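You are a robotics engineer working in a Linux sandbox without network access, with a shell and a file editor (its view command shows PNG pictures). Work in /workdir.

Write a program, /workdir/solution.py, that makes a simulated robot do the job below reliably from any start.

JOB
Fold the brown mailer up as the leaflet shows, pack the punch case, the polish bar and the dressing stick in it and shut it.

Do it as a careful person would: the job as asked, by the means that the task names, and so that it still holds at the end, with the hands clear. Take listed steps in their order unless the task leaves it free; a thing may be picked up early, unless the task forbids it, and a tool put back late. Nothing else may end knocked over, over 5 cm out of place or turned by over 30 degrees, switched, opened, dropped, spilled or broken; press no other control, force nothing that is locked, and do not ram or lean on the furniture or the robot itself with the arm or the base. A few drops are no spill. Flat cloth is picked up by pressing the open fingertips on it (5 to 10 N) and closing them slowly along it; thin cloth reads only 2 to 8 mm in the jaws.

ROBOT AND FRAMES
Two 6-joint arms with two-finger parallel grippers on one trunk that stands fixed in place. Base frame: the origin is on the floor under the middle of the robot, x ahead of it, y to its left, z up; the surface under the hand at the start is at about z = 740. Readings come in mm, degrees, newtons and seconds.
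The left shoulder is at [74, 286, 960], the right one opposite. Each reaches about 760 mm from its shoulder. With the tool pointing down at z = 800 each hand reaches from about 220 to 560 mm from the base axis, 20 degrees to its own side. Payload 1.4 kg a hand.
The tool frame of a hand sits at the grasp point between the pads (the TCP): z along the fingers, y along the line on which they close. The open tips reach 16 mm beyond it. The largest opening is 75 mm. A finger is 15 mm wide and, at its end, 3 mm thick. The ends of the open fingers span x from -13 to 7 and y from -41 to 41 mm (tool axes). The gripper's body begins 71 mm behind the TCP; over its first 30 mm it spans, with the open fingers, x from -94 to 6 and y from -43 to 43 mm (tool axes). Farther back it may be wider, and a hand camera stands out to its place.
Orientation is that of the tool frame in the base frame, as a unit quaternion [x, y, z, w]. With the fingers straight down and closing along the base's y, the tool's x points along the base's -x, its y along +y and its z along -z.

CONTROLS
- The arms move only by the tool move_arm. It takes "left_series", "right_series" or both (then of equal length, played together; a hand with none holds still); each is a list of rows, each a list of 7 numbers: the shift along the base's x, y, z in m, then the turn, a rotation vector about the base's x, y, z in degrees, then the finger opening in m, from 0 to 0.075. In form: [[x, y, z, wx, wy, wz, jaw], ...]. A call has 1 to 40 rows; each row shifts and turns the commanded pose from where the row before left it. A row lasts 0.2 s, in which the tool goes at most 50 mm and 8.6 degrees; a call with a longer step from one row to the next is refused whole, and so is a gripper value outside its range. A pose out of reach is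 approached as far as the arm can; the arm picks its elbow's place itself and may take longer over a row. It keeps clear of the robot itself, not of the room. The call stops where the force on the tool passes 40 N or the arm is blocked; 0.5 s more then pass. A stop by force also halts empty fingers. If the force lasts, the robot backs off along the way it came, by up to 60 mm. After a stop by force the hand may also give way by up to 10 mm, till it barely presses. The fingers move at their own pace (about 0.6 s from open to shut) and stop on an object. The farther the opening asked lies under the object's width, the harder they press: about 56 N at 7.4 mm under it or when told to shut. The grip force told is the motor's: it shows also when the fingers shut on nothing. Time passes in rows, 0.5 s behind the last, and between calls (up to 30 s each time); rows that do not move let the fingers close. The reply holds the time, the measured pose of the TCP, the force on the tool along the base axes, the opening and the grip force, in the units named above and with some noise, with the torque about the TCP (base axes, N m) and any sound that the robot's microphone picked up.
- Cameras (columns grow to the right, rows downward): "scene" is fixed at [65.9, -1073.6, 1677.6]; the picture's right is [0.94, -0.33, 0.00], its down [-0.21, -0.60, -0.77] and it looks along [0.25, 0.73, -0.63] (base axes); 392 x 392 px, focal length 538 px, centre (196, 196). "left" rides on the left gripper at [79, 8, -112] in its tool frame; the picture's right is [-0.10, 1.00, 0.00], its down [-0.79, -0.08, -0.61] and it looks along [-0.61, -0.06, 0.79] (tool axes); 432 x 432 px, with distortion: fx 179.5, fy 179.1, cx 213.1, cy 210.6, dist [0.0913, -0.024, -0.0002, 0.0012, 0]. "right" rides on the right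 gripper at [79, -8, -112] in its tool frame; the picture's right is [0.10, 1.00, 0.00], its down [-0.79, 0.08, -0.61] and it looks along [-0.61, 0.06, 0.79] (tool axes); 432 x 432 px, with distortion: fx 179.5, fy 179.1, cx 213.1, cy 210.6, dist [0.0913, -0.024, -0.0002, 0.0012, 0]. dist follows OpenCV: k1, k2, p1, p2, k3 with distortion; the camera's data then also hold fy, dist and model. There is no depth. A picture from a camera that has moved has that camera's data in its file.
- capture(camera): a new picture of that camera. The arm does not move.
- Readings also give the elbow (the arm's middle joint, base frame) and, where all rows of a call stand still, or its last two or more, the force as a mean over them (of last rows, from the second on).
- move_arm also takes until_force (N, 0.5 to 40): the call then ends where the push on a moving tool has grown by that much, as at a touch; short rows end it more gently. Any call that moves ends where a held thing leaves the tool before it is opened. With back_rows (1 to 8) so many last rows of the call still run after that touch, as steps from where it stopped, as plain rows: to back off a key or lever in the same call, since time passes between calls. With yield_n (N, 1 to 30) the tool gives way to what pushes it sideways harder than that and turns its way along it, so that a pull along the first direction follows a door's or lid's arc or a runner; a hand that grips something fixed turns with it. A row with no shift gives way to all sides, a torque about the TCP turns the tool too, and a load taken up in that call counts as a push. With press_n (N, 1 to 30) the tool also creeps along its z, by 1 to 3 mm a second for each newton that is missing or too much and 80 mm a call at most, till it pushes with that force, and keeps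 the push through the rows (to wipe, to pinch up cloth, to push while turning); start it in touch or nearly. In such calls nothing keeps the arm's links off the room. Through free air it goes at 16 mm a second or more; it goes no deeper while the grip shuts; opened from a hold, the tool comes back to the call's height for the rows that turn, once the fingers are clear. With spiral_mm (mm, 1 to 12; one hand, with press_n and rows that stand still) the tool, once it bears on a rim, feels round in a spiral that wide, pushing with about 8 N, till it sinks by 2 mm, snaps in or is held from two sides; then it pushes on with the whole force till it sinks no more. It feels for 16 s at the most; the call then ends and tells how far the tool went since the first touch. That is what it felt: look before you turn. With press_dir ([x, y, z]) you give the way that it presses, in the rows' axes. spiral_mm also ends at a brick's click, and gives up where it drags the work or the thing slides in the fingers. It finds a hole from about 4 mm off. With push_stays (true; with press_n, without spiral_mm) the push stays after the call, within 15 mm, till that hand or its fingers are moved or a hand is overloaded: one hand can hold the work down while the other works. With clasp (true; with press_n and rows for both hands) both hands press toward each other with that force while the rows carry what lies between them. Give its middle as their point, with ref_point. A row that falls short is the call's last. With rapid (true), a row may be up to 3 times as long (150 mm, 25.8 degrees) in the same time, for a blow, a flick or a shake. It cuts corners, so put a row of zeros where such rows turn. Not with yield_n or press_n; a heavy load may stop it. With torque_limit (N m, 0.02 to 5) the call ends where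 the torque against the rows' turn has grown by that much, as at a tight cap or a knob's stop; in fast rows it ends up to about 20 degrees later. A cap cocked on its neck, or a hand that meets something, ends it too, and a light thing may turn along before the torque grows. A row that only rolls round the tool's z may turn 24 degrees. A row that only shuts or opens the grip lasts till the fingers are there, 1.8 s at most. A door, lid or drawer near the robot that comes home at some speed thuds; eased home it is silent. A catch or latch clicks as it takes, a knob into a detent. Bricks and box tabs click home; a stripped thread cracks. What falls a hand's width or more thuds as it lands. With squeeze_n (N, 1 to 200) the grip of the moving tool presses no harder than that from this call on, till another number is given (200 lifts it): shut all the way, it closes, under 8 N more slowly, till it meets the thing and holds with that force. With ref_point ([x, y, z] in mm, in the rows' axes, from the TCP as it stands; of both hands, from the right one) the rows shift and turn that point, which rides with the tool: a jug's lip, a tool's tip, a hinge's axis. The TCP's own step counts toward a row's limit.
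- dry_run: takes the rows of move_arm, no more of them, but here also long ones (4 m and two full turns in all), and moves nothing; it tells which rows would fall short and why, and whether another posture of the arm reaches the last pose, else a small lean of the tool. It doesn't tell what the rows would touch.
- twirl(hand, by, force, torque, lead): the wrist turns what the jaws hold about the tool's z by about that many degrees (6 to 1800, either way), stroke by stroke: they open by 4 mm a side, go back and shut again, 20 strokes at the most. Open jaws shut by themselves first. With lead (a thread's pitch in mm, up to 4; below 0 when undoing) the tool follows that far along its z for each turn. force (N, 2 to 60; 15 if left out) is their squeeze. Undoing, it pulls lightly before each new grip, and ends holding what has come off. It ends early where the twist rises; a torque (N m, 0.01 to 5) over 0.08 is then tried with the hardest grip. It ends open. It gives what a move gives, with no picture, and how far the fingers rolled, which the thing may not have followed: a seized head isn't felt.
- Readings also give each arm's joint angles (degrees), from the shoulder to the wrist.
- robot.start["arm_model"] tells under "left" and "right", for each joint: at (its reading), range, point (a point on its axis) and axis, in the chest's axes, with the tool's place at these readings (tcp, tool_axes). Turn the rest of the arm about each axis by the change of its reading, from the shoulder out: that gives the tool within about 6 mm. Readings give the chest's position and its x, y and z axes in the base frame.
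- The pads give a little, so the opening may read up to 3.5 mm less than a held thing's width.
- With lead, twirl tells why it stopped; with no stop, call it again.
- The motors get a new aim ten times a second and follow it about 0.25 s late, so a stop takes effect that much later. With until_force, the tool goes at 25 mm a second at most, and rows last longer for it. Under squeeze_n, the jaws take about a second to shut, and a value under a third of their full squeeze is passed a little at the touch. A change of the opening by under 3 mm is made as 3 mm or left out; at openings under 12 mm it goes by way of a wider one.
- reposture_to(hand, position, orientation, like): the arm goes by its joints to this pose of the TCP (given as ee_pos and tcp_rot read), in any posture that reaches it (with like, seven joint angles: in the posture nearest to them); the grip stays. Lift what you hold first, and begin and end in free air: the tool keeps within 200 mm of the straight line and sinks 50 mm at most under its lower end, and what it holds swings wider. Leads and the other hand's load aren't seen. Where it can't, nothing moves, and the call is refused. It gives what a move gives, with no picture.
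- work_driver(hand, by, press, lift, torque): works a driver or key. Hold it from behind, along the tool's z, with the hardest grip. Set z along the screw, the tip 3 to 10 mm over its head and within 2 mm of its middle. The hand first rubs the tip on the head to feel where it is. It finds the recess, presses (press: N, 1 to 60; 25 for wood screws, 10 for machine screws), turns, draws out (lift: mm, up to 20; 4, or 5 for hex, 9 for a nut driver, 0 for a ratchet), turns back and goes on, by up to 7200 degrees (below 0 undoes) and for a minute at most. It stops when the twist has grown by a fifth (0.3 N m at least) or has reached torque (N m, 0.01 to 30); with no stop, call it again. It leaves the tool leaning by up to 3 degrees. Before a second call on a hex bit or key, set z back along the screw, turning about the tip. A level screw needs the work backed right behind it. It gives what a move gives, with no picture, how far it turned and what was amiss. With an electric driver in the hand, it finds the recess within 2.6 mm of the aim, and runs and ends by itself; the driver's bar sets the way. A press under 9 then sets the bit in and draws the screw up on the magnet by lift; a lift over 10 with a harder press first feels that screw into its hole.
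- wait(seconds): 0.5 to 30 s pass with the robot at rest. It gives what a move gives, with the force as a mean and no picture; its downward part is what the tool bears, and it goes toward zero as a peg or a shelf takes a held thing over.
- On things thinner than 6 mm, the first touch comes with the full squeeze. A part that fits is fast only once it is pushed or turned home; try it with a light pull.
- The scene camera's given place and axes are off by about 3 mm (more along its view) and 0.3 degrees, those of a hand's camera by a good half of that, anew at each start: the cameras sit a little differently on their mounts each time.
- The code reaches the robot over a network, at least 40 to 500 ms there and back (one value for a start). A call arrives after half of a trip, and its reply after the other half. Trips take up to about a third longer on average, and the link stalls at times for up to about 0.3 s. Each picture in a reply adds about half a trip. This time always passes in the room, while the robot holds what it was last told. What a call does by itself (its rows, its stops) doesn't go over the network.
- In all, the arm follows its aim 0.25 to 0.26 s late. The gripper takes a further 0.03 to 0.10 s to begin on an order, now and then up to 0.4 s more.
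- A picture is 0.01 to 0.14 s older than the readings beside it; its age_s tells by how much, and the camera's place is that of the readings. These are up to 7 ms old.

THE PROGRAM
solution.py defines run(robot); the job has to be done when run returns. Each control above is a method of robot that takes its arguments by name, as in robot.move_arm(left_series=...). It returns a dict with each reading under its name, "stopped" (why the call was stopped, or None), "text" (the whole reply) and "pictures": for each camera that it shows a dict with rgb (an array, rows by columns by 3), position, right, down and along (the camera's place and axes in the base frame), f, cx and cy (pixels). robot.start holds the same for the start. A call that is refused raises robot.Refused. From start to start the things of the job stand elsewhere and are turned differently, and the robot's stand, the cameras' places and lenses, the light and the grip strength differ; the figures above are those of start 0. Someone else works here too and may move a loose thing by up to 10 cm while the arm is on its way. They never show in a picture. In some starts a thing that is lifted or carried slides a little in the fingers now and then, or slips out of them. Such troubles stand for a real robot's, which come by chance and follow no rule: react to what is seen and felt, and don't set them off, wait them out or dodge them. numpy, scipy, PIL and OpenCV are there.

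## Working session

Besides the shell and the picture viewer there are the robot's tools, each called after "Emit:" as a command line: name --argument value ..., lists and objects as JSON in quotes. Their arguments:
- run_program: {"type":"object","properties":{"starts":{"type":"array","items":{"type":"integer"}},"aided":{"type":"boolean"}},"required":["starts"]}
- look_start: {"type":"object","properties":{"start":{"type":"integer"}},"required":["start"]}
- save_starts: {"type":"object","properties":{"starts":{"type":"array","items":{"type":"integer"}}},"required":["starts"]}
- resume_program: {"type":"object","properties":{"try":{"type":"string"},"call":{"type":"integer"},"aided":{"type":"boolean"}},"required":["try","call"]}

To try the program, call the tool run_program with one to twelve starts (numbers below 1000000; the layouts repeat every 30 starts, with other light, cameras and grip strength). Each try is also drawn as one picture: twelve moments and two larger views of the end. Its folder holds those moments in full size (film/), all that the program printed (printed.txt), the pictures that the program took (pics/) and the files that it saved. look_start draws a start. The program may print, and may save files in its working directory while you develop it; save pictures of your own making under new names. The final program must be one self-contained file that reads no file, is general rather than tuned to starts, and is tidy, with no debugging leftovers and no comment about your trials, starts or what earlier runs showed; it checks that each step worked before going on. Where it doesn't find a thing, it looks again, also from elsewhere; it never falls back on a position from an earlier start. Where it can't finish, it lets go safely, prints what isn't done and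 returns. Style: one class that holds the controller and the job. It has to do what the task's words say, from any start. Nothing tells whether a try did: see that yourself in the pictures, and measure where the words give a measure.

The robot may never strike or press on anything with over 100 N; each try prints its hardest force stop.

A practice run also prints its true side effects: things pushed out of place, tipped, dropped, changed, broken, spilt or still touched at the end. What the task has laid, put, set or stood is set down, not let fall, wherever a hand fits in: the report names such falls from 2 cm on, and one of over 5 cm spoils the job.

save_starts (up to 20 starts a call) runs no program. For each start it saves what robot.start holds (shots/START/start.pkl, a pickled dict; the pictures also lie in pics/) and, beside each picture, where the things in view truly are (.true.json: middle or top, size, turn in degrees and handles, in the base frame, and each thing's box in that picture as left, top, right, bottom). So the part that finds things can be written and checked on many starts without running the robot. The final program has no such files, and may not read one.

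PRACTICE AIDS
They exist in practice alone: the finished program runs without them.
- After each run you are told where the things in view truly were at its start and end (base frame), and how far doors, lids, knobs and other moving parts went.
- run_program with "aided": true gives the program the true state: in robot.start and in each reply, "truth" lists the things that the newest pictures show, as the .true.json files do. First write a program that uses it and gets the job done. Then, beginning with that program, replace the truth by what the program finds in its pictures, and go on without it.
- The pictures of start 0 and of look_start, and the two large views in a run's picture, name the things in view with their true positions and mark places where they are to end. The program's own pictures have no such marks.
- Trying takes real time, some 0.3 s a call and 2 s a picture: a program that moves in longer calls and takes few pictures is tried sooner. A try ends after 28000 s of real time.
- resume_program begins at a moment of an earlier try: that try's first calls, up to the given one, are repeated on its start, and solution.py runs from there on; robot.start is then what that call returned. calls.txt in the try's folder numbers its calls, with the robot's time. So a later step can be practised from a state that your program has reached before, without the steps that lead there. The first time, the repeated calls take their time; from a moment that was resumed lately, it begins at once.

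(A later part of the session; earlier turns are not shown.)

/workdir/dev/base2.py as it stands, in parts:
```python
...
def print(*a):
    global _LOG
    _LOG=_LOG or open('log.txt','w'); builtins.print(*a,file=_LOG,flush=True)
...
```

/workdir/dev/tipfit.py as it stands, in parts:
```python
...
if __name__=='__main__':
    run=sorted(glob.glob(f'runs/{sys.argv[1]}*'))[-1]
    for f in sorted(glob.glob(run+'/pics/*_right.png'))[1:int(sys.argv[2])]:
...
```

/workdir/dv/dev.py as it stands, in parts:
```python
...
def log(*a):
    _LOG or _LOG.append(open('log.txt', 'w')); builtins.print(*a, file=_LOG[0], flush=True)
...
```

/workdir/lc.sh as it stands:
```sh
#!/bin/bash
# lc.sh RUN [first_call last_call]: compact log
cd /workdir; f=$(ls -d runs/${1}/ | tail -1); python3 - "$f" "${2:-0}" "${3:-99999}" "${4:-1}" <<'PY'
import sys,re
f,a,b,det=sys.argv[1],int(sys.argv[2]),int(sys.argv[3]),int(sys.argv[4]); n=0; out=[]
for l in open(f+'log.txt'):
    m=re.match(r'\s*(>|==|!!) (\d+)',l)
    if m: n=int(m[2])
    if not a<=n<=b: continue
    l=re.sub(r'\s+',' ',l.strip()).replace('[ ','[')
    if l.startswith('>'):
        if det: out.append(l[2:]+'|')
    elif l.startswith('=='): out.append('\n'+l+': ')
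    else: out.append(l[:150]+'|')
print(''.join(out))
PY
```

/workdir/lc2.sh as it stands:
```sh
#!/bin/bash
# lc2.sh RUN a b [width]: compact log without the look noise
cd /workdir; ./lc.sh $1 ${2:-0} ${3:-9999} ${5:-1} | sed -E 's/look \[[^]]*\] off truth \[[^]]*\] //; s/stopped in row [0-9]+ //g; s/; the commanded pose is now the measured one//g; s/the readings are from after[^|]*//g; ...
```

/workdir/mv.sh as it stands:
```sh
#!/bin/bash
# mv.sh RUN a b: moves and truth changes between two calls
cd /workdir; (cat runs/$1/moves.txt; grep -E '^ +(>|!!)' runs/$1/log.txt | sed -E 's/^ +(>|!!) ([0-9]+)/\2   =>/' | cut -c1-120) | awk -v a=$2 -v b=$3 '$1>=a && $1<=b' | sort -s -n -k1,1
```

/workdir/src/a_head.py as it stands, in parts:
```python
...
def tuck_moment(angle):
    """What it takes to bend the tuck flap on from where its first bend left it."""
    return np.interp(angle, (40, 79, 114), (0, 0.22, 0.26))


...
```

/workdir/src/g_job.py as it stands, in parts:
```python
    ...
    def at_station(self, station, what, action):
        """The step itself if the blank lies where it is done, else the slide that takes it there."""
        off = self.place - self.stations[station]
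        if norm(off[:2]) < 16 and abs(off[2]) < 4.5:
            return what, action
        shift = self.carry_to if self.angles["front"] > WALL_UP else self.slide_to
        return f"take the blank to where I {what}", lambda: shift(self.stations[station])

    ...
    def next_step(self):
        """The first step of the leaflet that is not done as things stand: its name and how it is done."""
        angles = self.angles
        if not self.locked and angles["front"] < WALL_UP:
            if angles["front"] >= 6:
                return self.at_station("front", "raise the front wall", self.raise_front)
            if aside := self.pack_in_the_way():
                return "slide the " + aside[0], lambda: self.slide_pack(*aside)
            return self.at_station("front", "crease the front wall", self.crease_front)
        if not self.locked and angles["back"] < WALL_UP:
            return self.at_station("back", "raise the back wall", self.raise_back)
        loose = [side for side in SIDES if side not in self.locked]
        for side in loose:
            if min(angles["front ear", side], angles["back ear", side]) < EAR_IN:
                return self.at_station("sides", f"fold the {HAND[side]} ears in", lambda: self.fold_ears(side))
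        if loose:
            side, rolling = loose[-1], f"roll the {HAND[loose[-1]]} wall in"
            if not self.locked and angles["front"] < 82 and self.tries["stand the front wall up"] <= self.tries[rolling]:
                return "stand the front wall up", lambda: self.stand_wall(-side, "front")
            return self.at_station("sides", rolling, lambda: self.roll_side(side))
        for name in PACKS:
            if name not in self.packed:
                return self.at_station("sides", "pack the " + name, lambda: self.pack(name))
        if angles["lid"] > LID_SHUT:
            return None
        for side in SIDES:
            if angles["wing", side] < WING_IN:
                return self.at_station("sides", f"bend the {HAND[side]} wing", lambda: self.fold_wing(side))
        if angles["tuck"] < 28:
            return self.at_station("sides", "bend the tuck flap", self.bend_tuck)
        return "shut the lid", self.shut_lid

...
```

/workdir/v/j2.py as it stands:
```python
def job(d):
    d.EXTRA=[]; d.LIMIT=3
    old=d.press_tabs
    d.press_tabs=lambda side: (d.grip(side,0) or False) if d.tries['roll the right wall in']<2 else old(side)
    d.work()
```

Emit:
run_program --starts '[30,32,33,35,36,38,39,40]' --aided true

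```text
start 30: the program ran to its end; ended at 784 s after 417 calls; force stops 0; side effects: none; picture: runs/101_start30/film.png
truly, at the start (base frame, mm): brown mailer middle [332.0, -8.0, 741.0], turned -69.0 degrees; punch case middle [407.0, 297.0, 748.0], turned 33.0 degrees; brown mailer inside top [336.0, -7.0, 743.0], turned -69.0 degrees; polish bar middle [504.0, -263.0, 748.0], turned 91.0 degrees; dressing stick middle [567.0, -447.0, 748.0], turned 46.0 degrees; brown mailer left outer wall middle [284.0, 118.0, 741.0], turned to -0.0 degrees (shut 90.0, open 0.0); brown mailer left front ear middle [201.0, 72.0, 741.0], turned to -0.0 degrees (shut 90.0, open 0.0); brown mailer right inner wall middle [408.0, -208.0, 741.0], turned to 0.0 degrees (shut 90.0, open 0.0); brown mailer front wall middle [243.0, -42.0, 741.0], turned to -0.0 degrees (shut 90.0, open 0.0); brown mailer right wall top middle [394.0, -171.0, 741.0], turned to 0.0 degrees (shut 90.0, open 0.0); brown mailer left wall top middle [269.0, 155.0, 741.0], turned to 0.0 degrees (shut 90.0, open 0.0); brown mailer right front ear middle [287.0, -155.0, 741.0], turned to -0.0 degrees (shut 90.0, open 0.0); brown mailer right outer wall middle [380.0, -134.0, 741.0], turned to -0.0 degrees (shut 90.0, open 0.0); brown mailer left back ear middle [376.0, 139.0, 741.0], turned to 0.0 degrees (shut 90.0, open 0.0); brown mailer left inner wall middle [255.0, 192.0, 741.0], turned to 0.0 degrees (shut 90.0, open 0.0); brown mailer back wall middle [421.0, 26.0, 741.0], turned to -0.0 degrees (shut 90.0, open 0.0)
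truly, at the end (base frame, mm): brown mailer middle [317.0, -32.0, 741.0], turned -126.0 degrees; punch case middle [285.0, 343.0, 748.0], turned 44.0 degrees; brown mailer inside top [320.0, -34.0, 743.0], turned -126.0 degrees; polish bar middle [509.0, -339.0, 748.0], turned 90.0 degrees; dressing stick middle [523.0, -456.0, 748.0], turned 46.0 degrees; brown mailer right lid wing middle [297.0, -158.0, 872.0], turned to 1.4 degrees (shut 90.0, open 0.0); brown mailer tuck flap middle [365.0, -66.0, 962.0], turned to -0.1 degrees (shut 90.0, open 0.0); brown mailer lid middle [365.0, -66.0, 872.0], turned to 0.4 degrees (shut 90.0, open 0.0); brown mailer right wall top middle [261.0, -108.0, 815.0], turned to 80.9 degrees (shut 90.0, open 0.0); brown mailer left lid wing middle [430.0, 27.0, 872.0], turned to 4.4 degrees (shut 90.0, open 0.0); brown mailer right outer wall middle [259.0, -111.0, 778.0], turned to 89.7 degrees (shut 90.0, open 0.0); brown mailer back wall middle [365.0, -66.0, 778.0], turned to 89.8 degrees (shut 90.0, open 0.0); brown mailer left front ear middle [347.0, 68.0, 778.0], turned to 83.6 degrees (shut 90.0, open 0.0); brown mailer left inner wall middle [443.0, 141.0, 742.0], turned to 1.7 degrees (shut 90.0, open 0.0); brown mailer left wall top middle [420.0, 110.0, 742.0], turned to -1.3 degrees (shut 90.0, open 0.0); brown mailer left outer wall middle [397.0, 78.0, 742.0], turned to 0.1 degrees (shut 90.0, open 0.0)
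truly, parts that move: brown mailer left outer wall turns from 90 (shut) to 0 (open) degrees: -0 at the start, -0.1 to 1.2 on the way, 0.1 at the end; brown mailer left front ear turns from 90 (shut) to 0 (open) degrees: -0 at the start, -6.3 to 160.3 on the way, 83.6 at the end; brown mailer right inner wall turns from 90 (shut) to 0 (open) degrees: 0 at the start, 0 to 115.8 on the way, 98.5 at the end; brown mailer front wall turns from 90 (shut) to 0 (open) degrees: -0 at the start, -0 to 139.3 on the way, 87.9 at the end; brown mailer right wall top turns from 90 (shut) to 0 (open) degrees: 0 at the start, -0.9 to 82.2 on the way, 80.9 at the end; brown mailer left wall top turns from 90 (shut) to 0 (open) degrees: 0 at the start, -1.5 to 0.7 on the way, -1.3 at the end; brown mailer right front ear turns from 90 (shut) to 0 (open) degrees: -0 at the start, -6.3 to 172 on the way, 89.5 at the end; brown mailer right outer wall turns from 90 (shut) to 0 (open) degrees: -0 at the start, -0.1 to 90.2 on the way, 89.7 at the end
Trouble as I roll the left wall in: the side wall slips out of the pinch

start 32: the program ran to its end; ended at 1258 s after 560 calls; force stops 0; side effects: none; picture: runs/101_start32/film.png
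truly, at the start (base frame, mm): brown mailer middle [352.0, -17.0, 741.0], turned -116.0 degrees; punch case middle [459.0, 291.0, 748.0], turned 7.0 degrees; brown mailer inside top [356.0, -19.0, 743.0], turned -116.0 degrees; polish bar middle [301.0, -379.0, 748.0], turned 70.0 degrees; dressing stick middle [567.0, -321.0, 748.0], turned -73.0 degrees; brown mailer right back ear middle [384.0, -167.0, 741.0], turned to 0.0 degrees (shut 90.0, open 0.0); brown mailer right lid wing middle [473.0, -202.0, 741.0], turned to 0.0 degrees (shut 90.0, open 0.0); brown mailer right wall top middle [276.0, -175.0, 741.0], turned to 0.0 degrees (shut 90.0, open 0.0); brown mailer right inner wall middle [259.0, -210.0, 741.0], turned to 0.0 degrees (shut 90.0, open 0.0); brown mailer front wall middle [266.0, 24.0, 741.0], turned to -0.0 degrees (shut 90.0, open 0.0); brown mailer right outer wall middle [293.0, -139.0, 741.0], turned to -0.0 degrees (shut 90.0, open 0.0); brown mailer left front ear middle [320.0, 133.0, 741.0], turned to -0.0 degrees (shut 90.0, open 0.0); brown mailer back wall middle [438.0, -58.0, 741.0], turned to -0.0 degrees (shut 90.0, open 0.0); brown mailer left outer wall middle [410.0, 105.0, 741.0], turned to -0.0 degrees (shut 90.0, open 0.0); brown mailer right front ear middle [214.0, -86.0, 741.0], turned to -0.0 degrees (shut 90.0, open 0.0); brown mailer lid middle [523.0, -99.0, 741.0], turned to -0.0 degrees (shut 90.0, open 0.0)
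truly, at the end (base frame, mm): brown mailer right wall top middle [393.0, -90.0, 815.0], turned to 87.9 degrees (shut 90.0, open 0.0); brown mailer left wall top middle [385.0, 100.0, 815.0], turned to 89.0 degrees (shut 90.0, open 0.0); brown mailer right outer wall middle [393.0, -93.0, 778.0], turned to 89.6 degrees (shut 90.0, open 0.0); brown mailer right lid wing middle [394.0, -82.0, 785.0], turned to 89.2 degrees (shut 90.0, open 0.0); brown mailer left outer wall middle [384.0, 104.0, 778.0], turned to 89.6 degrees (shut 90.0, open 0.0); brown mailer left lid wing middle [386.0, 93.0, 785.0], turned to 89.3 degrees (shut 90.0, open 0.0); brown mailer right inner wall middle [393.0, -86.0, 779.0], turned to 91.6 degrees (shut 90.0, open 0.0); brown mailer left inner wall middle [385.0, 96.0, 779.0], turned to 90.5 degrees (shut 90.0, open 0.0); brown mailer lid middle [389.0, 5.0, 812.0], turned to 91.3 degrees (shut 90.0, open 0.0); brown mailer front wall middle [329.0, 3.0, 778.0], turned to 89.3 degrees (shut 90.0, open 0.0); brown mailer tuck flap middle [332.0, 3.0, 777.0], turned to 88.4 degrees (shut 90.0, open 0.0); brown mailer back wall middle [447.0, 8.0, 778.0], turned to 91.0 degrees (shut 90.0, open 0.0); scrap tray middle [395.0, -570.0, 755.0], turned -88.0 degrees; leaflet middle [790.0, -113.0, 873.0], turned -90.0 degrees
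truly, parts that move: brown mailer right back ear turns from 90 (shut) to 0 (open) degrees: 0 at the start, -36.7 to 161.8 on the way, 89.5 at the end; brown mailer right lid wing turns from 90 (shut) to 0 (open) degrees: 0 at the start, 0 to 165.1 on the way, 89.2 at the end; brown mailer right wall top turns from 90 (shut) to 0 (open) degrees: 0 at the start, -1.4 to 91.5 on the way, 87.9 at the end; brown mailer right inner wall turns from 90 (shut) to 0 (open) degrees: 0 at the start, 0 to 111.7 on the way, 91.6 at the end; brown mailer front wall turns from 90 (shut) to 0 (open) degrees: -0 at the start, -0 to 146.6 on the way, 89.3 at the end; brown mailer right outer wall turns from 90 (shut) to 0 (open) degrees: -0 at the start, -0.1 to 90.3 on the way, 89.6 at the end; brown mailer left front ear turns from 90 (shut) to 0 (open) degrees: -0 at the start, -20 to 164.7 on the way, 89.5 at the end; brown mailer back wall turns from 90 (shut) to 0 (open) degrees: -0 at the start, -0.1 to 148.2 on the way, 91 at the end

start 33: the program ran to its end; ended at 1343 s after 600 calls; force stops 0; side effects: none; picture: runs/101_start33/film.png
truly, at the start (base frame, mm): brown mailer middle [311.0, -48.0, 741.0], turned -69.0 degrees; punch case middle [560.0, 315.0, 748.0], turned 93.0 degrees; brown mailer inside top [314.0, -47.0, 743.0], turned -69.0 degrees; polish bar middle [402.0, -346.0, 748.0], turned -174.0 degrees; dressing stick middle [614.0, -324.0, 748.0], turned 147.0 degrees; brown mailer left outer wall middle [262.0, 78.0, 741.0], turned to -0.0 degrees (shut 90.0, open 0.0); brown mailer left wall top middle [248.0, 115.0, 741.0], turned to 0.0 degrees (shut 90.0, open 0.0); brown mailer right wall top middle [373.0, -211.0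, 741.0], turned to 0.0 degrees (shut 90.0, open 0.0); brown mailer right front ear middle [266.0, -195.0, 741.0], turned to -0.0 degrees (shut 90.0, open 0.0); brown mailer right inner wall middle [387.0, -248.0, 741.0], turned to 0.0 degrees (shut 90.0, open 0.0); brown mailer right outer wall middle [359.0, -174.0, 741.0], turned to -0.0 degrees (shut 90.0, open 0.0); brown mailer left inner wall middle [234.0, 152.0, 741.0], turned to 0.0 degrees (shut 90.0, open 0.0); brown mailer left front ear middle [179.0, 32.0, 741.0], turned to -0.0 degrees (shut 90.0, open 0.0); brown mailer left back ear middle [355.0, 99.0, 741.0], turned to 0.0 degrees (shut 90.0, open 0.0); brown mailer front wall middle [222.0, -82.0, 741.0], turned to -0.0 degrees (shut 90.0, open 0.0); brown mailer back wall middle [400.0, -14.0, 741.0], turned to -0.0 degrees (shut 90.0, open 0.0)
truly, at the end (base frame, mm): brown mailer right wall top middle [397.0, -101.0, 815.0], turned to 77.8 degrees (shut 90.0, open 0.0); brown mailer left wall top middle [395.0, 89.0, 815.0], turned to 89.7 degrees (shut 90.0, open 0.0); brown mailer right outer wall middle [398.0, -105.0, 778.0], turned to 89.7 degrees (shut 90.0, open 0.0); brown mailer right lid wing middle [399.0, -93.0, 785.0], turned to 91.1 degrees (shut 90.0, open 0.0); brown mailer right inner wall middle [397.0, -98.0, 780.0], turned to 101.5 degrees (shut 90.0, open 0.0); brown mailer left outer wall middle [395.0, 92.0, 778.0], turned to 89.6 degrees (shut 90.0, open 0.0); brown mailer left lid wing middle [397.0, 79.0, 785.0], turned to 93.2 degrees (shut 90.0, open 0.0); brown mailer left inner wall middle [395.0, 85.0, 779.0], turned to 89.7 degrees (shut 90.0, open 0.0); brown mailer lid middle [396.0, -6.0, 812.0], turned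 to 91.3 degrees (shut 90.0, open 0.0); brown mailer front wall middle [337.0, -7.0, 778.0], turned to 89.3 degrees (shut 90.0, open 0.0); brown mailer tuck flap middle [340.0, -7.0, 777.0], turned to 88.4 degrees (shut 90.0, open 0.0); brown mailer back wall middle [455.0, -5.0, 778.0], turned to 91.0 degrees (shut 90.0, open 0.0); scrap tray middle [395.0, -520.0, 755.0], turned -88.0 degrees
truly, parts that move: brown mailer left outer wall turns from 90 (shut) to 0 (open) degrees: -0 at the start, -0.3 to 90.2 on the way, 89.6 at the end; brown mailer left wall top turns from 90 (shut) to 0 (open) degrees: 0 at the start, -1.3 to 90.6 on the way, 89.7 at the end; brown mailer right wall top turns from 90 (shut) to 0 (open) degrees: 0 at the start, -1.5 to 81.9 on the way, 77.8 at the end; brown mailer right front ear turns from 90 (shut) to 0 (open) degrees: -0 at the start, -1.4 to 165.3 on the way, 89.5 at the end; brown mailer right inner wall turns from 90 (shut) to 0 (open) degrees: 0 at the start, 0 to 124.2 on the way, 101.5 at the end; brown mailer right outer wall turns from 90 (shut) to 0 (open) degrees: -0 at the start, -0.5 to 90.4 on the way, 89.7 at the end; brown mailer left inner wall turns from 90 (shut) to 0 (open) degrees: 0 at the start, 0 to 100.9 on the way, 89.7 at the end; brown mailer left front ear turns from 90 (shut) to 0 (open) degrees: -0 at the start, -1.4 to 165.8 on the way, 89.5 at the end

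start 35: the program ran to its end; ended at 988 s after 523 calls; force stops 0; side effects: none; picture: runs/101_start35/film.png
truly, at the start (base frame, mm): brown mailer middle [363.0, -21.0, 741.0], turned -98.0 degrees; punch case middle [575.0, 272.0, 748.0], turned -129.0 degrees; brown mailer inside top [367.0, -21.0, 743.0], turned -98.0 degrees; polish bar middle [536.0, -316.0, 748.0], turned 85.0 degrees; dressing stick middle [380.0, -357.0, 748.0], turned 177.0 degrees; brown mailer right wall top middle [338.0, -194.0, 741.0], turned to 0.0 degrees (shut 90.0, open 0.0); brown mailer right outer wall middle [344.0, -154.0, 741.0], turned to -0.0 degrees (shut 90.0, open 0.0); brown mailer right inner wall middle [333.0, -233.0, 741.0], turned to 0.0 degrees (shut 90.0, open 0.0); brown mailer right back ear middle [439.0, -154.0, 741.0], turned to 0.0 degrees (shut 90.0, open 0.0); brown mailer right front ear middle [253.0, -127.0, 741.0], turned to -0.0 degrees (shut 90.0, open 0.0); brown mailer right lid wing middle [534.0, -161.0, 741.0], turned to 0.0 degrees (shut 90.0, open 0.0); brown mailer back wall middle [458.0, -34.0, 741.0], turned to -0.0 degrees (shut 90.0, open 0.0); brown mailer front wall middle [269.0, -7.0, 741.0], turned to -0.0 degrees (shut 90.0, open 0.0); brown mailer lid middle [551.0, -48.0, 741.0], turned to -0.0 degrees (shut 90.0, open 0.0); brown mailer left inner wall middle [394.0, 191.0, 741.0], turned to 0.0 degrees (shut 90.0, open 0.0); brown mailer left back ear middle [474.0, 86.0, 741.0], turned to 0.0 degrees (shut 90.0, open 0.0)
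truly, at the end (base frame, mm): brown mailer left wall top middle [396.0, 98.0, 815.0], turned to 89.9 degrees (shut 90.0, open 0.0); brown mailer right wall top middle [400.0, -92.0, 815.0], turned to 82.6 degrees (shut 90.0, open 0.0); brown mailer left outer wall middle [396.0, 101.0, 778.0], turned to 89.6 degrees (shut 90.0, open 0.0); brown mailer left lid wing middle [398.0, 90.0, 785.0], turned to 89.2 degrees (shut 90.0, open 0.0); brown mailer right outer wall middle [400.0, -96.0, 778.0], turned to 89.7 degrees (shut 90.0, open 0.0); brown mailer right lid wing middle [401.0, -84.0, 785.0], turned to 89.6 degrees (shut 90.0, open 0.0); brown mailer left inner wall middle [396.0, 94.0, 779.0], turned to 89.5 degrees (shut 90.0, open 0.0); brown mailer right inner wall middle [400.0, -89.0, 779.0], turned to 96.8 degrees (shut 90.0, open 0.0); brown mailer lid middle [398.0, 3.0, 812.0], turned to 91.3 degrees (shut 90.0, open 0.0); brown mailer front wall middle [339.0, 2.0, 778.0], turned to 89.3 degrees (shut 90.0, open 0.0); brown mailer tuck flap middle [342.0, 2.0, 777.0], turned to 88.4 degrees (shut 90.0, open 0.0); brown mailer back wall middle [456.0, 4.0, 778.0], turned to 91.0 degrees (shut 90.0, open 0.0); scrap tray middle [445.0, -520.0, 755.0], turned -88.0 degrees
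truly, parts that move: brown mailer right wall top turns from 90 (shut) to 0 (open) degrees: 0 at the start, -1.3 to 86 on the way, 82.6 at the end; brown mailer right outer wall turns from 90 (shut) to 0 (open) degrees: -0 at the start, -0.1 to 90.3 on the way, 89.7 at the end; brown mailer right inner wall turns from 90 (shut) to 0 (open) degrees: 0 at the start, 0 to 114.5 on the way, 96.8 at the end; brown mailer right back ear turns from 90 (shut) to 0 (open) degrees: 0 at the start, -34.8 to 165.8 on the way, 89.5 at the end; brown mailer right front ear turns from 90 (shut) to 0 (open) degrees: -0 at the start, -3.5 to 168.2 on the way, 89.5 at the end; brown mailer right lid wing turns from 90 (shut) to 0 (open) degrees: 0 at the start, 0 to 170.4 on the way, 89.6 at the end; brown mailer back wall turns from 90 (shut) to 0 (open) degrees: -0 at the start, -0.1 to 148.7 on the way, 91 at the end; brown mailer front wall turns from 90 (shut) to 0 (open) degrees: -0 at the start, -0 to 136.2 on the way, 89.3 at the end

start 36: the program ran to its end; ended at 758 s after 358 calls; force stops 0; side effects: none; picture: runs/101_start36/film.png
truly, at the start (base frame, mm): brown mailer middle [295.0, -35.0, 741.0], turned -98.0 degrees; punch case middle [487.0, 224.0, 748.0], turned 24.0 degrees; brown mailer inside top [298.0, -36.0, 743.0], turned -98.0 degrees; polish bar middle [475.0, -287.0, 748.0], turned 3.0 degrees; dressing stick middle [346.0, -411.0, 748.0], turned -163.0 degrees; brown mailer right wall top middle [271.0, -208.0, 741.0], turned to 0.0 degrees (shut 90.0, open 0.0); brown mailer right inner wall middle [266.0, -247.0, 741.0], turned to 0.0 degrees (shut 90.0, open 0.0); brown mailer right outer wall middle [277.0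, -169.0, 741.0], turned to -0.0 degrees (shut 90.0, open 0.0); brown mailer right back ear middle [372.0, -168.0, 741.0], turned to 0.0 degrees (shut 90.0, open 0.0); brown mailer left outer wall middle [312.0, 99.0, 741.0], turned to -0.0 degrees (shut 90.0, open 0.0); brown mailer right lid wing middle [467.0, -173.0, 741.0], turned to 0.0 degrees (shut 90.0, open 0.0); brown mailer left front ear middle [217.0, 98.0, 741.0], turned to -0.0 degrees (shut 90.0, open 0.0); brown mailer front wall middle [200.0, -22.0, 741.0], turned to -0.0 degrees (shut 90.0, open 0.0); brown mailer right front ear middle [185.0, -143.0, 741.0], turned to -0.0 degrees (shut 90.0, open 0.0); brown mailer left wall top middle [318.0, 138.0, 741.0], turned to 0.0 degrees (shut 90.0, open 0.0); brown mailer left back ear middle [404.0, 73.0, 741.0], turned to 0.0 degrees (shut 90.0, open 0.0)
truly, at the end (base frame, mm): brown mailer middle [369.0, -46.0, 741.0], turned -86.0 degrees; punch case middle [316.0, 350.0, 748.0], turned 46.0 degrees; brown mailer inside top [373.0, -46.0, 743.0], turned -86.0 degrees; polish bar middle [476.0, -352.0, 748.0], turned -6.0 degrees; dressing stick middle [346.0, -411.0, 748.0], turned -163.0 degrees; brown mailer right lid wing middle [499.0, -151.0, 855.0], turned to 0.4 degrees (shut 90.0, open 0.0); brown mailer right front ear middle [311.0, -172.0, 776.0], turned to -1.1 degrees (shut 90.0, open 0.0); brown mailer left lid wing middle [483.0, 77.0, 855.0], turned to 1.3 degrees (shut 90.0, open 0.0); brown mailer right back ear middle [456.0, -161.0, 770.0], turned to -7.7 degrees (shut 90.0, open 0.0); brown mailer left inner wall middle [354.0, 168.0, 742.0], turned to 0.1 degrees (shut 90.0, open 0.0); brown mailer right outer wall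 middle [378.0, -181.0, 742.0], turned to 0.2 degrees (shut 90.0, open 0.0); brown mailer right wall top middle [381.0, -220.0, 742.0], turned to 0.2 degrees (shut 90.0, open 0.0); brown mailer left wall top middle [356.0, 129.0, 742.0], turned to 0.2 degrees (shut 90.0, open 0.0); brown mailer right inner wall middle [383.0, -259.0, 742.0], turned to 0.0 degrees (shut 90.0, open 0.0); brown mailer left back ear middle [416.0, 60.0, 785.0], turned to 72.9 degrees (shut 90.0, open 0.0); brown mailer lid middle [492.0, -37.0, 855.0], turned to 0.2 degrees (shut 90.0, open 0.0)
truly, parts that move: brown mailer right wall top turns from 90 (shut) to 0 (open) degrees: 0 at the start, -0.1 to 0.3 on the way, 0.2 at the end; brown mailer right inner wall turns from 90 (shut) to 0 (open) degrees: 0 at the start, 0 to 0.1 on the way, 0 at the end; brown mailer right outer wall turns from 90 (shut) to 0 (open) degrees: -0 at the start, -0 to 1 on the way, 0.2 at the end; brown mailer right back ear turns from 90 (shut) to 0 (open) degrees: 0 at the start, -27.1 to 0.4 on the way, -7.7 at the end; brown mailer left outer wall turns from 90 (shut) to 0 (open) degrees: -0 at the start, -0.4 to 0.7 on the way, 0 at the end; brown mailer right lid wing turns from 90 (shut) to 0 (open) degrees: 0 at the start, 0 to 0.4 on the way, 0.4 at the end; brown mailer left front ear turns from 90 (shut) to 0 (open) degrees: -0 at the start, -2.7 to 170.7 on the way, 90.9 at the end; brown mailer front wall turns from 90 (shut) to 0 (open) degrees: -0 at the start, -0 to 136.8 on the way, 79.8 at the end

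start 38: the program ran to its end; ended at 1098 s after 580 calls; force stops 0; side effects: none; picture: runs/101_start38/film.png
truly, at the start (base frame, mm): brown mailer middle [284.0, 53.0, 741.0], turned -76.0 degrees; punch case middle [452.0, 375.0, 748.0], turned -145.0 degrees; brown mailer inside top [287.0, 54.0, 743.0], turned -76.0 degrees; polish bar middle [436.0, -319.0, 748.0], turned -6.0 degrees; dressing stick middle [493.0, -217.0, 748.0], turned -174.0 degrees; brown mailer right wall top middle [327.0, -116.0, 741.0], turned to 0.0 degrees (shut 90.0, open 0.0); brown mailer right outer wall middle [317.0, -78.0, 741.0], turned to -0.0 degrees (shut 90.0, open 0.0); brown mailer right inner wall middle [337.0, -154.0, 741.0], turned to 0.0 degrees (shut 90.0, open 0.0); brown mailer right front ear middle [223.0, -88.0, 741.0], turned to -0.0 degrees (shut 90.0, open 0.0); brown mailer right back ear middle [405.0, -41.0, 741.0], turned to 0.0 degrees (shut 90.0, open 0.0); brown mailer left outer wall middle [250.0, 184.0, 741.0], turned to -0.0 degrees (shut 90.0, open 0.0); brown mailer left back ear middle [344.0, 194.0, 741.0], turned to 0.0 degrees (shut 90.0, open 0.0); brown mailer left wall top middle [240.0, 222.0, 741.0], turned to 0.0 degrees (shut 90.0, open 0.0); brown mailer back wall middle [376.0, 77.0, 741.0], turned to -0.0 degrees (shut 90.0, open 0.0); brown mailer left inner wall middle [230.0, 260.0, 741.0], turned to 0.0 degrees (shut 90.0, open 0.0); brown mailer left front ear middle [162.0, 147.0, 741.0], turned to -0.0 degrees (shut 90.0, open 0.0)
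truly, at the end (base frame, mm): brown mailer left wall top middle [380.0, 98.0, 815.0], turned to 89.9 degrees (shut 90.0, open 0.0); brown mailer right wall top middle [373.0, -92.0, 815.0], turned to 84.6 degrees (shut 90.0, open 0.0); brown mailer left outer wall middle [380.0, 102.0, 778.0], turned to 89.6 degrees (shut 90.0, open 0.0); brown mailer left lid wing middle [382.0, 90.0, 785.0], turned to 89.2 degrees (shut 90.0, open 0.0); brown mailer left inner wall middle [380.0, 95.0, 779.0], turned to 89.6 degrees (shut 90.0, open 0.0); brown mailer right outer wall middle [373.0, -95.0, 778.0], turned to 89.7 degrees (shut 90.0, open 0.0); brown mailer right lid wing middle [375.0, -84.0, 785.0], turned to 89.2 degrees (shut 90.0, open 0.0); brown mailer right inner wall middle [374.0, -88.0, 779.0], turned to 94.9 degrees (shut 90.0, open 0.0); brown mailer lid middle [377.0, 3.0, 812.0], turned to 91.3 degrees (shut 90.0, open 0.0); brown mailer front wall middle [317.0, 5.0, 778.0], turned to 89.3 degrees (shut 90.0, open 0.0); brown mailer tuck flap middle [320.0, 5.0, 777.0], turned to 88.4 degrees (shut 90.0, open 0.0); brown mailer back wall middle [435.0, 1.0, 778.0], turned to 91.0 degrees (shut 90.0, open 0.0); scrap tray middle [345.0, -470.0, 755.0], turned -88.0 degrees; leaflet middle [745.0, 56.0, 873.0], turned -90.0 degrees
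truly, parts that move: brown mailer right wall top turns from 90 (shut) to 0 (open) degrees: 0 at the start, -1.5 to 88.5 on the way, 84.6 at the end; brown mailer right outer wall turns from 90 (shut) to 0 (open) degrees: -0 at the start, -0.2 to 90.3 on the way, 89.7 at the end; brown mailer right inner wall turns from 90 (shut) to 0 (open) degrees: 0 at the start, 0 to 114.4 on the way, 94.9 at the end; brown mailer right front ear turns from 90 (shut) to 0 (open) degrees: -0 at the start, -9.5 to 168.3 on the way, 89.5 at the end; brown mailer right back ear turns from 90 (shut) to 0 (open) degrees: 0 at the start, -34.1 to 166.4 on the way, 89.5 at the end; brown mailer left outer wall turns from 90 (shut) to 0 (open) degrees: -0 at the start, -0.2 to 90.3 on the way, 89.6 at the end; brown mailer left back ear turns from 90 (shut) to 0 (open) degrees: 0 at the start, -26.5 to 169.6 on the way, 89.5 at the end; brown mailer left wall top turns from 90 (shut) to 0 (open) degrees: 0 at the start, -1.3 to 92.3 on the way, 89.9 at the end

start 39: the program ran to its end; ended at 1034 s after 446 calls; force stops 0; side effects: none; picture: runs/101_start39/film.png
truly, at the start (base frame, mm): brown mailer middle [335.0, 39.0, 741.0], turned -72.0 degrees; punch case middle [531.0, 349.0, 748.0], turned 146.0 degrees; brown mailer inside top [338.0, 40.0, 743.0], turned -72.0 degrees; polish bar middle [551.0, -201.0, 748.0], turned 107.0 degrees; dressing stick middle [329.0, -304.0, 748.0], turned 13.0 degrees; brown mailer left outer wall middle [292.0, 167.0, 741.0], turned to -0.0 degrees (shut 90.0, open 0.0); brown mailer left back ear middle [386.0, 184.0, 741.0], turned to 0.0 degrees (shut 90.0, open 0.0); brown mailer back wall middle [425.0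, 69.0, 741.0], turned to -0.0 degrees (shut 90.0, open 0.0); brown mailer left wall top middle [280.0, 205.0, 741.0], turned to 0.0 degrees (shut 90.0, open 0.0); brown mailer left front ear middle [207.0, 125.0, 741.0], turned to -0.0 degrees (shut 90.0, open 0.0); brown mailer front wall middle [244.0, 9.0, 741.0], turned to -0.0 degrees (shut 90.0, open 0.0); brown mailer left inner wall middle [267.0, 242.0, 741.0], turned to 0.0 degrees (shut 90.0, open 0.0); brown mailer right front ear middle [284.0, -106.0, 741.0], turned to -0.0 degrees (shut 90.0, open 0.0); brown mailer left lid wing middle [478.0, 207.0, 741.0], turned to 0.0 degrees (shut 90.0, open 0.0); brown mailer lid middle [514.0, 99.0, 741.0], turned to -0.0 degrees (shut 90.0, open 0.0); brown mailer right outer wall middle [377.0, -89.0, 741.0], turned to -0.0 degrees (shut 90.0, open 0.0)
truly, at the end (base frame, mm): brown mailer middle [364.0, 130.0, 741.0], turned -168.0 degrees; punch case middle [531.0, 349.0, 748.0], turned 146.0 degrees; brown mailer inside top [364.0, 126.0, 743.0], turned -168.0 degrees; polish bar middle [538.0, -326.0, 748.0], turned 101.0 degrees; brown mailer tuck flap middle [358.0, 155.0, 936.0], turned to -0.2 degrees (shut 90.0, open 0.0); brown mailer lid middle [369.0, 105.0, 862.0], turned to 34.2 degrees (shut 90.0, open 0.0); brown mailer left lid wing middle [481.0, 128.0, 862.0], turned to -1.1 degrees (shut 90.0, open 0.0); brown mailer right lid wing middle [257.0, 81.0, 863.0], turned to -3.9 degrees (shut 90.0, open 0.0); brown mailer front wall middle [351.0, 189.0, 778.0], turned to 88.2 degrees (shut 90.0, open 0.0); brown mailer right wall top middle [270.0, 111.0, 814.0], turned to 93.8 degrees (shut 90.0, open 0.0); brown mailer left front ear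 middle [452.0, 183.0, 777.0], turned to 85.8 degrees (shut 90.0, open 0.0); brown mailer right inner wall middle [274.0, 112.0, 778.0], turned to 85.7 degrees (shut 90.0, open 0.0); brown mailer right outer wall middle [267.0, 110.0, 778.0], turned to 89.6 degrees (shut 90.0, open 0.0); brown mailer left back ear middle [465.0, 118.0, 776.0], turned to 86.1 degrees (shut 90.0, open 0.0); brown mailer back wall middle [375.0, 73.0, 778.0], turned to 90.6 degrees (shut 90.0, open 0.0); brown mailer right back ear middle [277.0, 80.0, 776.0], turned to 89.5 degrees (shut 90.0, open 0.0)
truly, parts that move: brown mailer left outer wall turns from 90 (shut) to 0 (open) degrees: -0 at the start, -1.2 to 1.1 on the way, 0.1 at the end; brown mailer left back ear turns from 90 (shut) to 0 (open) degrees: 0 at the start, -35.7 to 163.7 on the way, 86.1 at the end; brown mailer back wall turns from 90 (shut) to 0 (open) degrees: -0 at the start, -0.1 to 148.4 on the way, 90.6 at the end; brown mailer left wall top turns from 90 (shut) to 0 (open) degrees: 0 at the start, -1.4 to 0 on the way, -0.9 at the end; brown mailer left front ear turns from 90 (shut) to 0 (open) degrees: -0 at the start, -16.5 to 163 on the way, 85.8 at the end; brown mailer front wall turns from 90 (shut) to 0 (open) degrees: -0 at the start, -0 to 144.9 on the way, 88.2 at the end; brown mailer left inner wall turns from 90 (shut) to 0 (open) degrees: 0 at the start, 0 to 9.8 on the way, 2 at the end; brown mailer right front ear turns from 90 (shut) to 0 (open) degrees: -0 at the start, -16.5 to 165.3 on the way, 89.5 at the end
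Trouble as I roll the left wall in: the side wall slips out of the pinch

start 40: the program ran to its end; ended at 981 s after 503 calls; force stops 0; side effects: none; picture: runs/101_start40/film.png
truly, at the start (base frame, mm): brown mailer middle [312.0, -49.0, 741.0], turned -79.0 degrees; punch case middle [455.0, 396.0, 748.0], turned -89.0 degrees; brown mailer inside top [316.0, -48.0, 743.0], turned -79.0 degrees; polish bar middle [376.0, -361.0, 748.0], turned 173.0 degrees; dressing stick middle [474.0, -239.0, 748.0], turned 98.0 degrees; brown mailer left outer wall middle [287.0, 84.0, 741.0], turned to -0.0 degrees (shut 90.0, open 0.0); brown mailer left front ear middle [197.0, 53.0, 741.0], turned to -0.0 degrees (shut 90.0, open 0.0); brown mailer left wall top middle [279.0, 123.0, 741.0], turned to 0.0 degrees (shut 90.0, open 0.0); brown mailer left inner wall middle [272.0, 162.0, 741.0], turned to 0.0 degrees (shut 90.0, open 0.0); brown mailer left back ear middle [382.0, 88.0, 741.0], turned to 0.0 degrees (shut 90.0, open 0.0); brown mailer right wall top middle [344.0, -220.0, 741.0], turned to 0.0 degrees (shut 90.0, open 0.0); brown mailer front wall middle [218.0, -66.0, 741.0], turned to -0.0 degrees (shut 90.0, open 0.0); brown mailer right inner wall middle [351.0, -259.0, 741.0], turned to 0.0 degrees (shut 90.0, open 0.0); brown mailer right outer wall middle [336.0, -181.0, 741.0], turned to -0.0 degrees (shut 90.0, open 0.0); brown mailer right front ear middle [241.0, -185.0, 741.0], turned to -0.0 degrees (shut 90.0, open 0.0); brown mailer back wall middle [406.0, -31.0, 741.0], turned to -0.0 degrees (shut 90.0, open 0.0)
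truly, at the end (base frame, mm): brown mailer middle [238.0, 53.0, 741.0], turned -83.0 degrees; punch case middle [511.0, 345.0, 748.0], turned -95.0 degrees; brown mailer inside top [242.0, 53.0, 743.0], turned -83.0 degrees; polish bar middle [376.0, -361.0, 748.0], turned 173.0 degrees; dressing stick middle [501.0, -305.0, 748.0], turned 96.0 degrees; brown mailer left lid wing middle [242.0, 169.0, 856.0], turned to -0.4 degrees (shut 90.0, open 0.0); brown mailer right lid wing middle [273.0, -57.0, 859.0], turned to -8.9 degrees (shut 90.0, open 0.0); brown mailer lid middle [256.0, 55.0, 856.0], turned to 42.3 degrees (shut 90.0, open 0.0); brown mailer left back ear middle [257.0, 157.0, 776.0], turned to 76.6 degrees (shut 90.0, open 0.0); brown mailer back wall middle [296.0, 60.0, 778.0], turned to 91.0 degrees (shut 90.0, open 0.0); brown mailer right wall top middle [250.0, -41.0, 815.0], turned to 87.6 degrees (shut 90.0, open 0.0); brown mailer tuck flap middle [195.0, 48.0, 922.0], turned to -1.0 degrees (shut 90.0, open 0.0); brown mailer right outer wall middle [250.0, -45.0, 778.0], turned to 89.6 degrees (shut 90.0, open 0.0); brown mailer left front ear middle [194.0, 143.0, 777.0], turned to 89.5 degrees (shut 90.0, open 0.0); brown mailer left outer wall middle [221.0, 187.0, 742.0], turned to 0.1 degrees (shut 90.0, open 0.0); brown mailer left wall top middle [216.0, 226.0, 742.0], turned to -1.0 degrees (shut 90.0, open 0.0)
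truly, parts that move: brown mailer left outer wall turns from 90 (shut) to 0 (open) degrees: -0 at the start, -0.3 to 0.5 on the way, 0.1 at the end; brown mailer left front ear turns from 90 (shut) to 0 (open) degrees: -0 at the start, -9.5 to 171.9 on the way, 89.5 at the end; brown mailer left wall top turns from 90 (shut) to 0 (open) degrees: 0 at the start, -1.3 to 0.3 on the way, -1 at the end; brown mailer left inner wall turns from 90 (shut) to 0 (open) degrees: 0 at the start, 0 to 10.4 on the way, 1.4 at the end; brown mailer left back ear turns from 90 (shut) to 0 (open) degrees: 0 at the start, -35.4 to 143.8 on the way, 76.6 at the end; brown mailer right wall top turns from 90 (shut) to 0 (open) degrees: 0 at the start, -1.1 to 88.5 on the way, 87.6 at the end; brown mailer front wall turns from 90 (shut) to 0 (open) degrees: -0 at the start, -0 to 141.1 on the way, 90.2 at the end; brown mailer right inner wall turns from 90 (shut) to 0 (open) degrees: 0 at the start, 0 to 117.1 on the way, 91.8 at the end
Trouble as I roll the left wall in: the side wall slips out of the pinch
```

```bash
cd /workdir && cat > sm.sh <<'E'
#!/bin/bash
# sm.sh PREFIX: one line of steps for each try, with the tracker's misses
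cd /workdir; python3 - $1 <<'PY'
import sys,re,glob,itertools
S={'take the blank to where I ':'>','slide the ':'s:','crease the front wall':'CF','raise the front wall':'RF','raise the back wall':'RB','fold the left ears in':'EL','fold the right ears in':'ER','stand the front wall up':'SF','stand the back wall up':'SB','roll the right wall in':'WR','roll the left wall in':'WL','pack the ':'p:','bend the left wing':'GL','bend the right wing':'GR','bend the tuck flap':'T','shut the lid':'LID','punch case':'pu','polish bar':'po','dressing stick':'dr'}
for d in sorted(glob.glob(f'runs/{sys.argv[1]}*')):
    out=[]; last=''
    for l in open(d+'/log.txt'):
        if m:=re.match(r'== (\d+) t=(\d+) (.*)',l):
            w=m[3]
            for a,b in S.items(): w=w.replace(a,b)
            out.append(f'{w}@{m[1]}')
        elif m:=re.match(r' +look .*off truth \[(.*)\] at \[.*\] (.*)',l):
            e=[float(x) for x in m[1].split()]
            if len(sys.argv)<3 and m[2].strip() and '(' in m[2] or 'again' in m[2]: out[-1]+='{'+m[2].strip()+'}'
        elif not re.match(r' +(>|!!|pack)|cal|DONE',l): last=l.strip()[:100] or last
    print(d[5:],' '.join(out),last,open(d+'/printed.txt').read().strip()[:400].replace('\n',' | '))
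PY
E
chmod +x sm.sh; ./sm.sh $(ls runs | tail -1 | cut -c1-3)
```

```text
101_start30 s:pu@47 s:po@66 s:dr@84 s:po@104 >CF@122 CF@141 RF@159 >RB@185 RB@201 >EL@230 EL@246 ER@272 SF@298 WR@315{rfrea=103(90) rbaea=102(90) rto=67(82) rin=107(98)} WL@362{back=87(90) again14} RuntimeError: the mailer is not to be seen Trouble as I roll the left wall in: the side wall slips out of the pinch
101_start32 s:pu@47 s:pu@66 s:dr@85 >CF@105 CF@124 RF@144 >RB@170 RB@186 >EL@213 EL@229 ER@255 SF@280 WR@297{rfrea=81(90) rbaea=104(90) rto=69(90) rin=105(90)} WL@343{lfrea=80(90) lbaea=80(90) lto=76(89) lin=58(90)} p:pu@386 p:po@413 p:dr@441 GL@469 GR@491 T@512 LID@538 None@560  
101_start33 s:pu@47 s:dr@66 >CF@84 CF@103 RF@124 >RB@148 RB@164 RB@184 >EL@210 EL@226 ER@254 SF@282 WR@299{rfrea=104(90) rbaea=103(90) rto=66(81) rin=109(98)} WL@364{lfrea=82(90) lbaea=81(90) lto=71(90) lin=106(90)} p:pu@408 p:pu@427 p:po@452 p:dr@477 GL@503 GR@527 T@548 LID@575{tuck=82(88)} None@600  
101_start35 s:pu@47 >CF@66 CF@85 RF@105 >RB@133 RB@149 >EL@174 EL@190 ER@216 SF@243 WR@260{rfrea=81(90) rbaea=81(90) rto=64(85) rin=111(94)} WL@306{lfrea=82(90) lbaea=81(90) lto=59(90) lin=95(89)} p:pu@351 p:po@378 p:dr@405 GL@431 GR@451 T@472 LID@499 None@523  
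101_start36 s:pu@47 s:po@70 s:po@89 >CF@109 >CF@128 >CF@147 CF@166 RF@185 >RB@211 RB@227 >EL@255 EL@271 >RB@297 RB@313 RB@328 RB@343 RB@358  
101_start38 s:po@47 s:dr@65 >CF@84 >CF@103 >CF@122 CF@138 RF@158 >RB@185 RB@201 >EL@227 EL@243 ER@270 SF@296 WR@313{rfrea=82(90) rbaea=82(90) rto=69(86) rin=107(93)} WL@358{lfrea=82(90) lbaea=81(90) lto=62(90)} p:pu@402 p:po@430 p:dr@457 GL@485 GR@508 T@531{tuck=45(40)} LID@555{back=92(89)} None@580  
101_start39 s:po@47 s:dr@67 >CF@85 >CF@104 CF@123 RF@142 >RB@169 RB@185 >EL@213 EL@229 ER@255 SF@282 WR@299{rfrea=81(90) rbaea=81(90) rto=63(89) rin=110(91)} WL@348 >WL@386{again14} >WL@414{again14} RuntimeError: the mailer is not to be seen Trouble as I roll the left wall in: the side wall slips out of the pinch
101_start40 s:pu@47 s:dr@68 >CF@86 >CF@105 CF@124 RF@144 >RB@171 RB@187 >EL@215 EL@231 >RB@257 >ER@273 ER@289 SF@316 WR@333{rfrea=103(90) rbaea=102(90) rto=69(82) rin=107(98)} WL@377{tuck=17(-0) again14} >WL@429{again14} >WL@457 >WL@473 >WL@488 >WL@503  Trouble as I roll the left wall in: the side wall slips out of the pinch
```

```bash
cd /workdir && ./mv.sh 101_start30 362 378 | cut -c1-130; echo; ./mv.sh 101_start39 348 362 | cut -c1-130; echo;  ./mv.sh 101_start40 377 392 | cut -c1-130; echo; ./mv.sh 101_start38 358 367 | cut -c1-130; ./lc2.sh 101_start36 227 330 500
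```

```text
363 crease_side:1231 l at[-42 215 120] e[0.5 0.4 1.4] r[0 0 0] F[1 1 0] j74.5/0
364 pinch:951 l at[-34 219 30] e[-1.4 -0.4 -0.4] r[0 0 0] F[0 -1 2] j74.5/0
365 pinch:952 l at[-34 219 8] e[-1.2 0. -0.1] r[0 0 0] F[3 0 0] j74.5/0
366 pinch:954 l at[-34 219 0] e[-1.3 2.2 -0. ] r[0 0 0] F[-1 -2 23] j74.5/0
367 pinch:955 l at[-34 214 5] e[-1.8 1.7 0.6] r[0 1 0] F[-2 7 24] j69.8/8
367   => lin=10
368 pinch:956 l at[-34 206 23] e[50.7 -46.5 -6.5] r[-16 -11 3] F[3 3 10] j49.7/0
368   => lbaea=89 lwi=15 lin=2 m=[330 -44 -29]
368   => ['the left forearm leant on something, up to 17 N']
369 crease_side:1234 l at[-34 209 28] e[5.7 -2.6 3.4] r[-2 -1 1] F[0 1 2] j74.9/0
369   => ['the left forearm leant on something, up to 17 N']
370 crease_side:1235 l at[-34 218 51] e[-1.3 0.9 -0.1] r[0 0 0] F[6 -3 -2] j74.9/0
371 pinch:951 l at[-34 219 30] e[-0.4 0.5 0.3] r[0 0 0] F[1 -1 2] j74.9/0
372 pinch:952 l at[-34 219 8] e[-1. 1.7 0.9] r[0 0 0] F[0 -1 1] j74.9/0
373 settle:775 l at[-34 219 8] e[-2.5 0.5 -1.9] r[0 0 0] F[0 1 1] j74.9/0
374 settle:775 l at[-34 219 8] e[1.3 -0.7 -0. ] r[0 0 0] F[4 1 0] j74.9/0
375 pinch:954 l at[-34 219 0] e[0.6 3.3 -1. ] r[2 0 0] F[-1 -5 23] j74.3/0
376 pinch:955 l at[-34 214 5] e[-0.1 -4.2 -3.7] r[-1 0 0] F[-3 4 18] j48.6/0
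377 pinch:956 l at[-34 206 23] e[0.6 -3.9 -7.5] r[-1 -1 0] F[-1 3 12] j48.2/0
378 crease_side:1234 l at[-34 209 28] e[1.2 0.7 1. ] r[1 -1 0] F[2 -2 0] j75.1/0

349 crease_side:1231 l at[-42 215 120] e[1.3 0.7 2.1] r[0 0 0] F[5 0 0] j75.0/0
350 pinch:951 l at[-34 219 30] e[-0.1 0.7 0.6] r[0 0 0] F[1 0 2] j75.0/0
351 pinch:952 l at[-34 219 8] e[-0.2 0.5 0.9] r[0 0 0] F[-2 -1 1] j75.0/0
352 pinch:954 l at[-34 219 0] e[-1.3 2.5 0.6] r[1 0 0] F[0 -1 23] j74.9/0
353 pinch:955 l at[-34 214 5] e[-1.5 1.6 0.7] r[0 1 0] F[0 8 24] j69.5/9
353   => lin=10
354 pinch:956 l at[-34 206 23] e[48.8 -47.8 -5.8] r[-15 -10 2] F[0 7 11] j49.2/0
354   => lid=4 lwi=9 lin=2 m=[346 -53 -27]
354   => ['the left forearm leant on something, up to 17 N']
355 crease_side:1234 l at[-34 209 28] e[3.7 -3.7 5.2] r[-2 -1 0] F[0 2 2] j75.0/0
355   => lid=-0
355   => ['the left forearm leant on something, up to 17 N']
356 crease_side:1235 l at[-34 218 51] e[-0.5 -0.8 2.1] r[0 0 0] F[1 -1 -1] j75.0/0
357 pinch:951 l at[-34 219 30] e[0.5 -1. 2.3] r[0 0 0] F[-3 -1 2] j75.0/0
358 pinch:952 l at[-34 219 8] e[0.7 -0.4 1.5] r[0 0 0] F[0 0 2] j75.0/0
359 settle:775 l at[-34 219 8] e[-0.3 -0. 0.6] r[0 0 0] F[0 0 0] j75.0/0
360 pinch:954 l at[-34 219 0] e[-1.7 2.8 -0.9] r[2 0 -1] F[-1 -5 22] j74.4/0
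361 pinch:955 l at[-34 214 5] e[-2.3 -6. -3.5] r[-1 0 0] F[-2 4 19] j48.4/0
362 pinch:956 l at[-34 206 23] e[-1.6 -5. -7.4] r[-2 0 0] F[-2 2 15] j48.1/0

378 crease_side:1231 l at[-42 215 120] e[-3. 0.8 -4.4] r[0 -1 0] F[7 0 0] j74.9/0
379 pinch:951 l at[-34 219 30] e[-5.1 0.5 -3.6] r[0 0 0] F[1 -1 2] j74.9/0
380 pinch:952 l at[-34 219 8] e[-5.6 0.9 -5.2] r[0 0 0] F[0 0 1] j74.9/0
381 settle:775 l at[-34 219 8] e[-1.2 -0.1 -2.5] r[0 0 0] F[1 0 0] j74.9/0
382 settle:775 l at[-34 219 8] e[-0.8 0.1 -1.4] r[0 0 0] F[-1 0 2] j74.9/0
383 settle:775 l at[-34 219 8] e[0.3 0.1 0.3] r[0 0 0] F[0 -1 0] j74.9/0
384 pinch:954 l at[-34 219 0] e[-2. 1.8 -1. ] r[1 1 0] F[-1 0 25] j74.9/0
385 pinch:955 l at[-34 214 5] e[-2.3 1.1 -0.3] r[0 1 0] F[-1 6 21] j70.3/13
385   => lin=10
386 pinch:956 l at[-34 206 23] e[47.9 -50.8 -6.4] r[-16 -10 4] F[0 6 11] j52.1/0
386   => lid=3 lwi=11 lin=2 m=[340 -54 -29]
386   => ['the left forearm leant on something, up to 17 N']
387 crease_side:1234 l at[-34 209 28] e[1.2 -3. 4.7] r[-1 0 1] F[-1 1 1] j74.9/0
387   => lid=-0
387   => ['the left forearm leant on something, up to 17 N']
388 crease_side:1235 l at[-34 218 51] e[-1.5 -0.2 1.5] r[0 0 0] F[-4 1 0] j74.9/0
389 pinch:951 l at[-34 219 30] e[0.8 -1.5 1.9] r[0 0 0] F[-2 -1 1] j74.9/0
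390 pinch:952 l at[-34 219 8] e[0.1 -0.6 0.4] r[0 0 0] F[0 -1 2] j74.9/0
391 pinch:954 l at[-34 219 0] e[-1.2 2.6 -2.1] r[2 0 0] F[0 -4 22] j74.5/0
392 pinch:955 l at[-34 214 5] e[-1.5 -5.8 -4.1] r[-1 0 0] F[0 3 20] j48.6/0

359 crease_side:1231 l at[-42 215 120] e[-0.2 1.6 -3. ] r[0 0 0] F[4 0 1] j75.0/0
360 pinch:951 l at[-34 219 30] e[-0.3 1.8 -2.9] r[0 0 0] F[2 0 0] j75.0/0
361 pinch:952 l at[-34 219 8] e[-0.6 2.1 -2.7] r[0 0 0] F[1 0 2] j75.0/0
362 settle:775 l at[-34 219 8] e[-3.4 -1.1 -1.9] r[0 0 0] F[0 1 1] j75.0/0
363 settle:775 l at[-34 219 8] e[-0.1 -0.8 -0. ] r[0 0 0] F[-1 -1 1] j75.0/0
364 pinch:954 l at[-34 219 0] e[0.3 1.4 0.6] r[1 0 0] F[-2 -1 25] j75.0/0
365 pinch:955 l at[-34 214 5] e[-0.2 1.4 1.2] r[0 0 0] F[-4 6 22] j71.8/8
365   => lin=9
366 pinch:956 l at[-34 206 23] e[-0.3 -0.7 2.7] r[0 0 0] F[-2 2 18] j70.2/9
366   => lbaea=96 lin=41
367 crease_side:1234 l at[-34 209 28] e[0.6 0.6 1.4] r[1 0 0] F[1 -2 -1] j75.0/0
367   => lbaea=91 lin=15

== 227 t=457 raise the back wall: 235 back=9|236 back=60 rbaea=-7|239 lbaea=5|240 rbaea=-2|242 back=149 lbaea=-35 rbaea=-27 m=[360 -46 4]|243 back=86 lbaea=-16 m=[396 -58 21]|244 back=80|246 rbaea=-12|at [391 -56 21]|
== 255 t=525 to: fold the left ears in: 258 m=[400 -56 21]|259 front=88 m=[404 -3 0]|260 front=80 back=77|at [399 -1 0]|
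== 271 t=565 fold the left ears in: 278 back=66 lbaea=119|279 back=57 lbaea=135 rbaea=-8|280 lbaea=73|283 front=76 lfrea=149|284 lfrea=171|285 lfrea=91|at [399 0 0]|
== 297 t=632 to: raise the back wall: 300 m=[408 -3 0]|301 front=86 m=[369 -46 4]|302 front=80 back=60|at [363 -44 4]|
== 313 t=672 raise the back wall: at [363 -44 4]|
== 328 t=700 raise the back wall: at [363 -44 4]|
```

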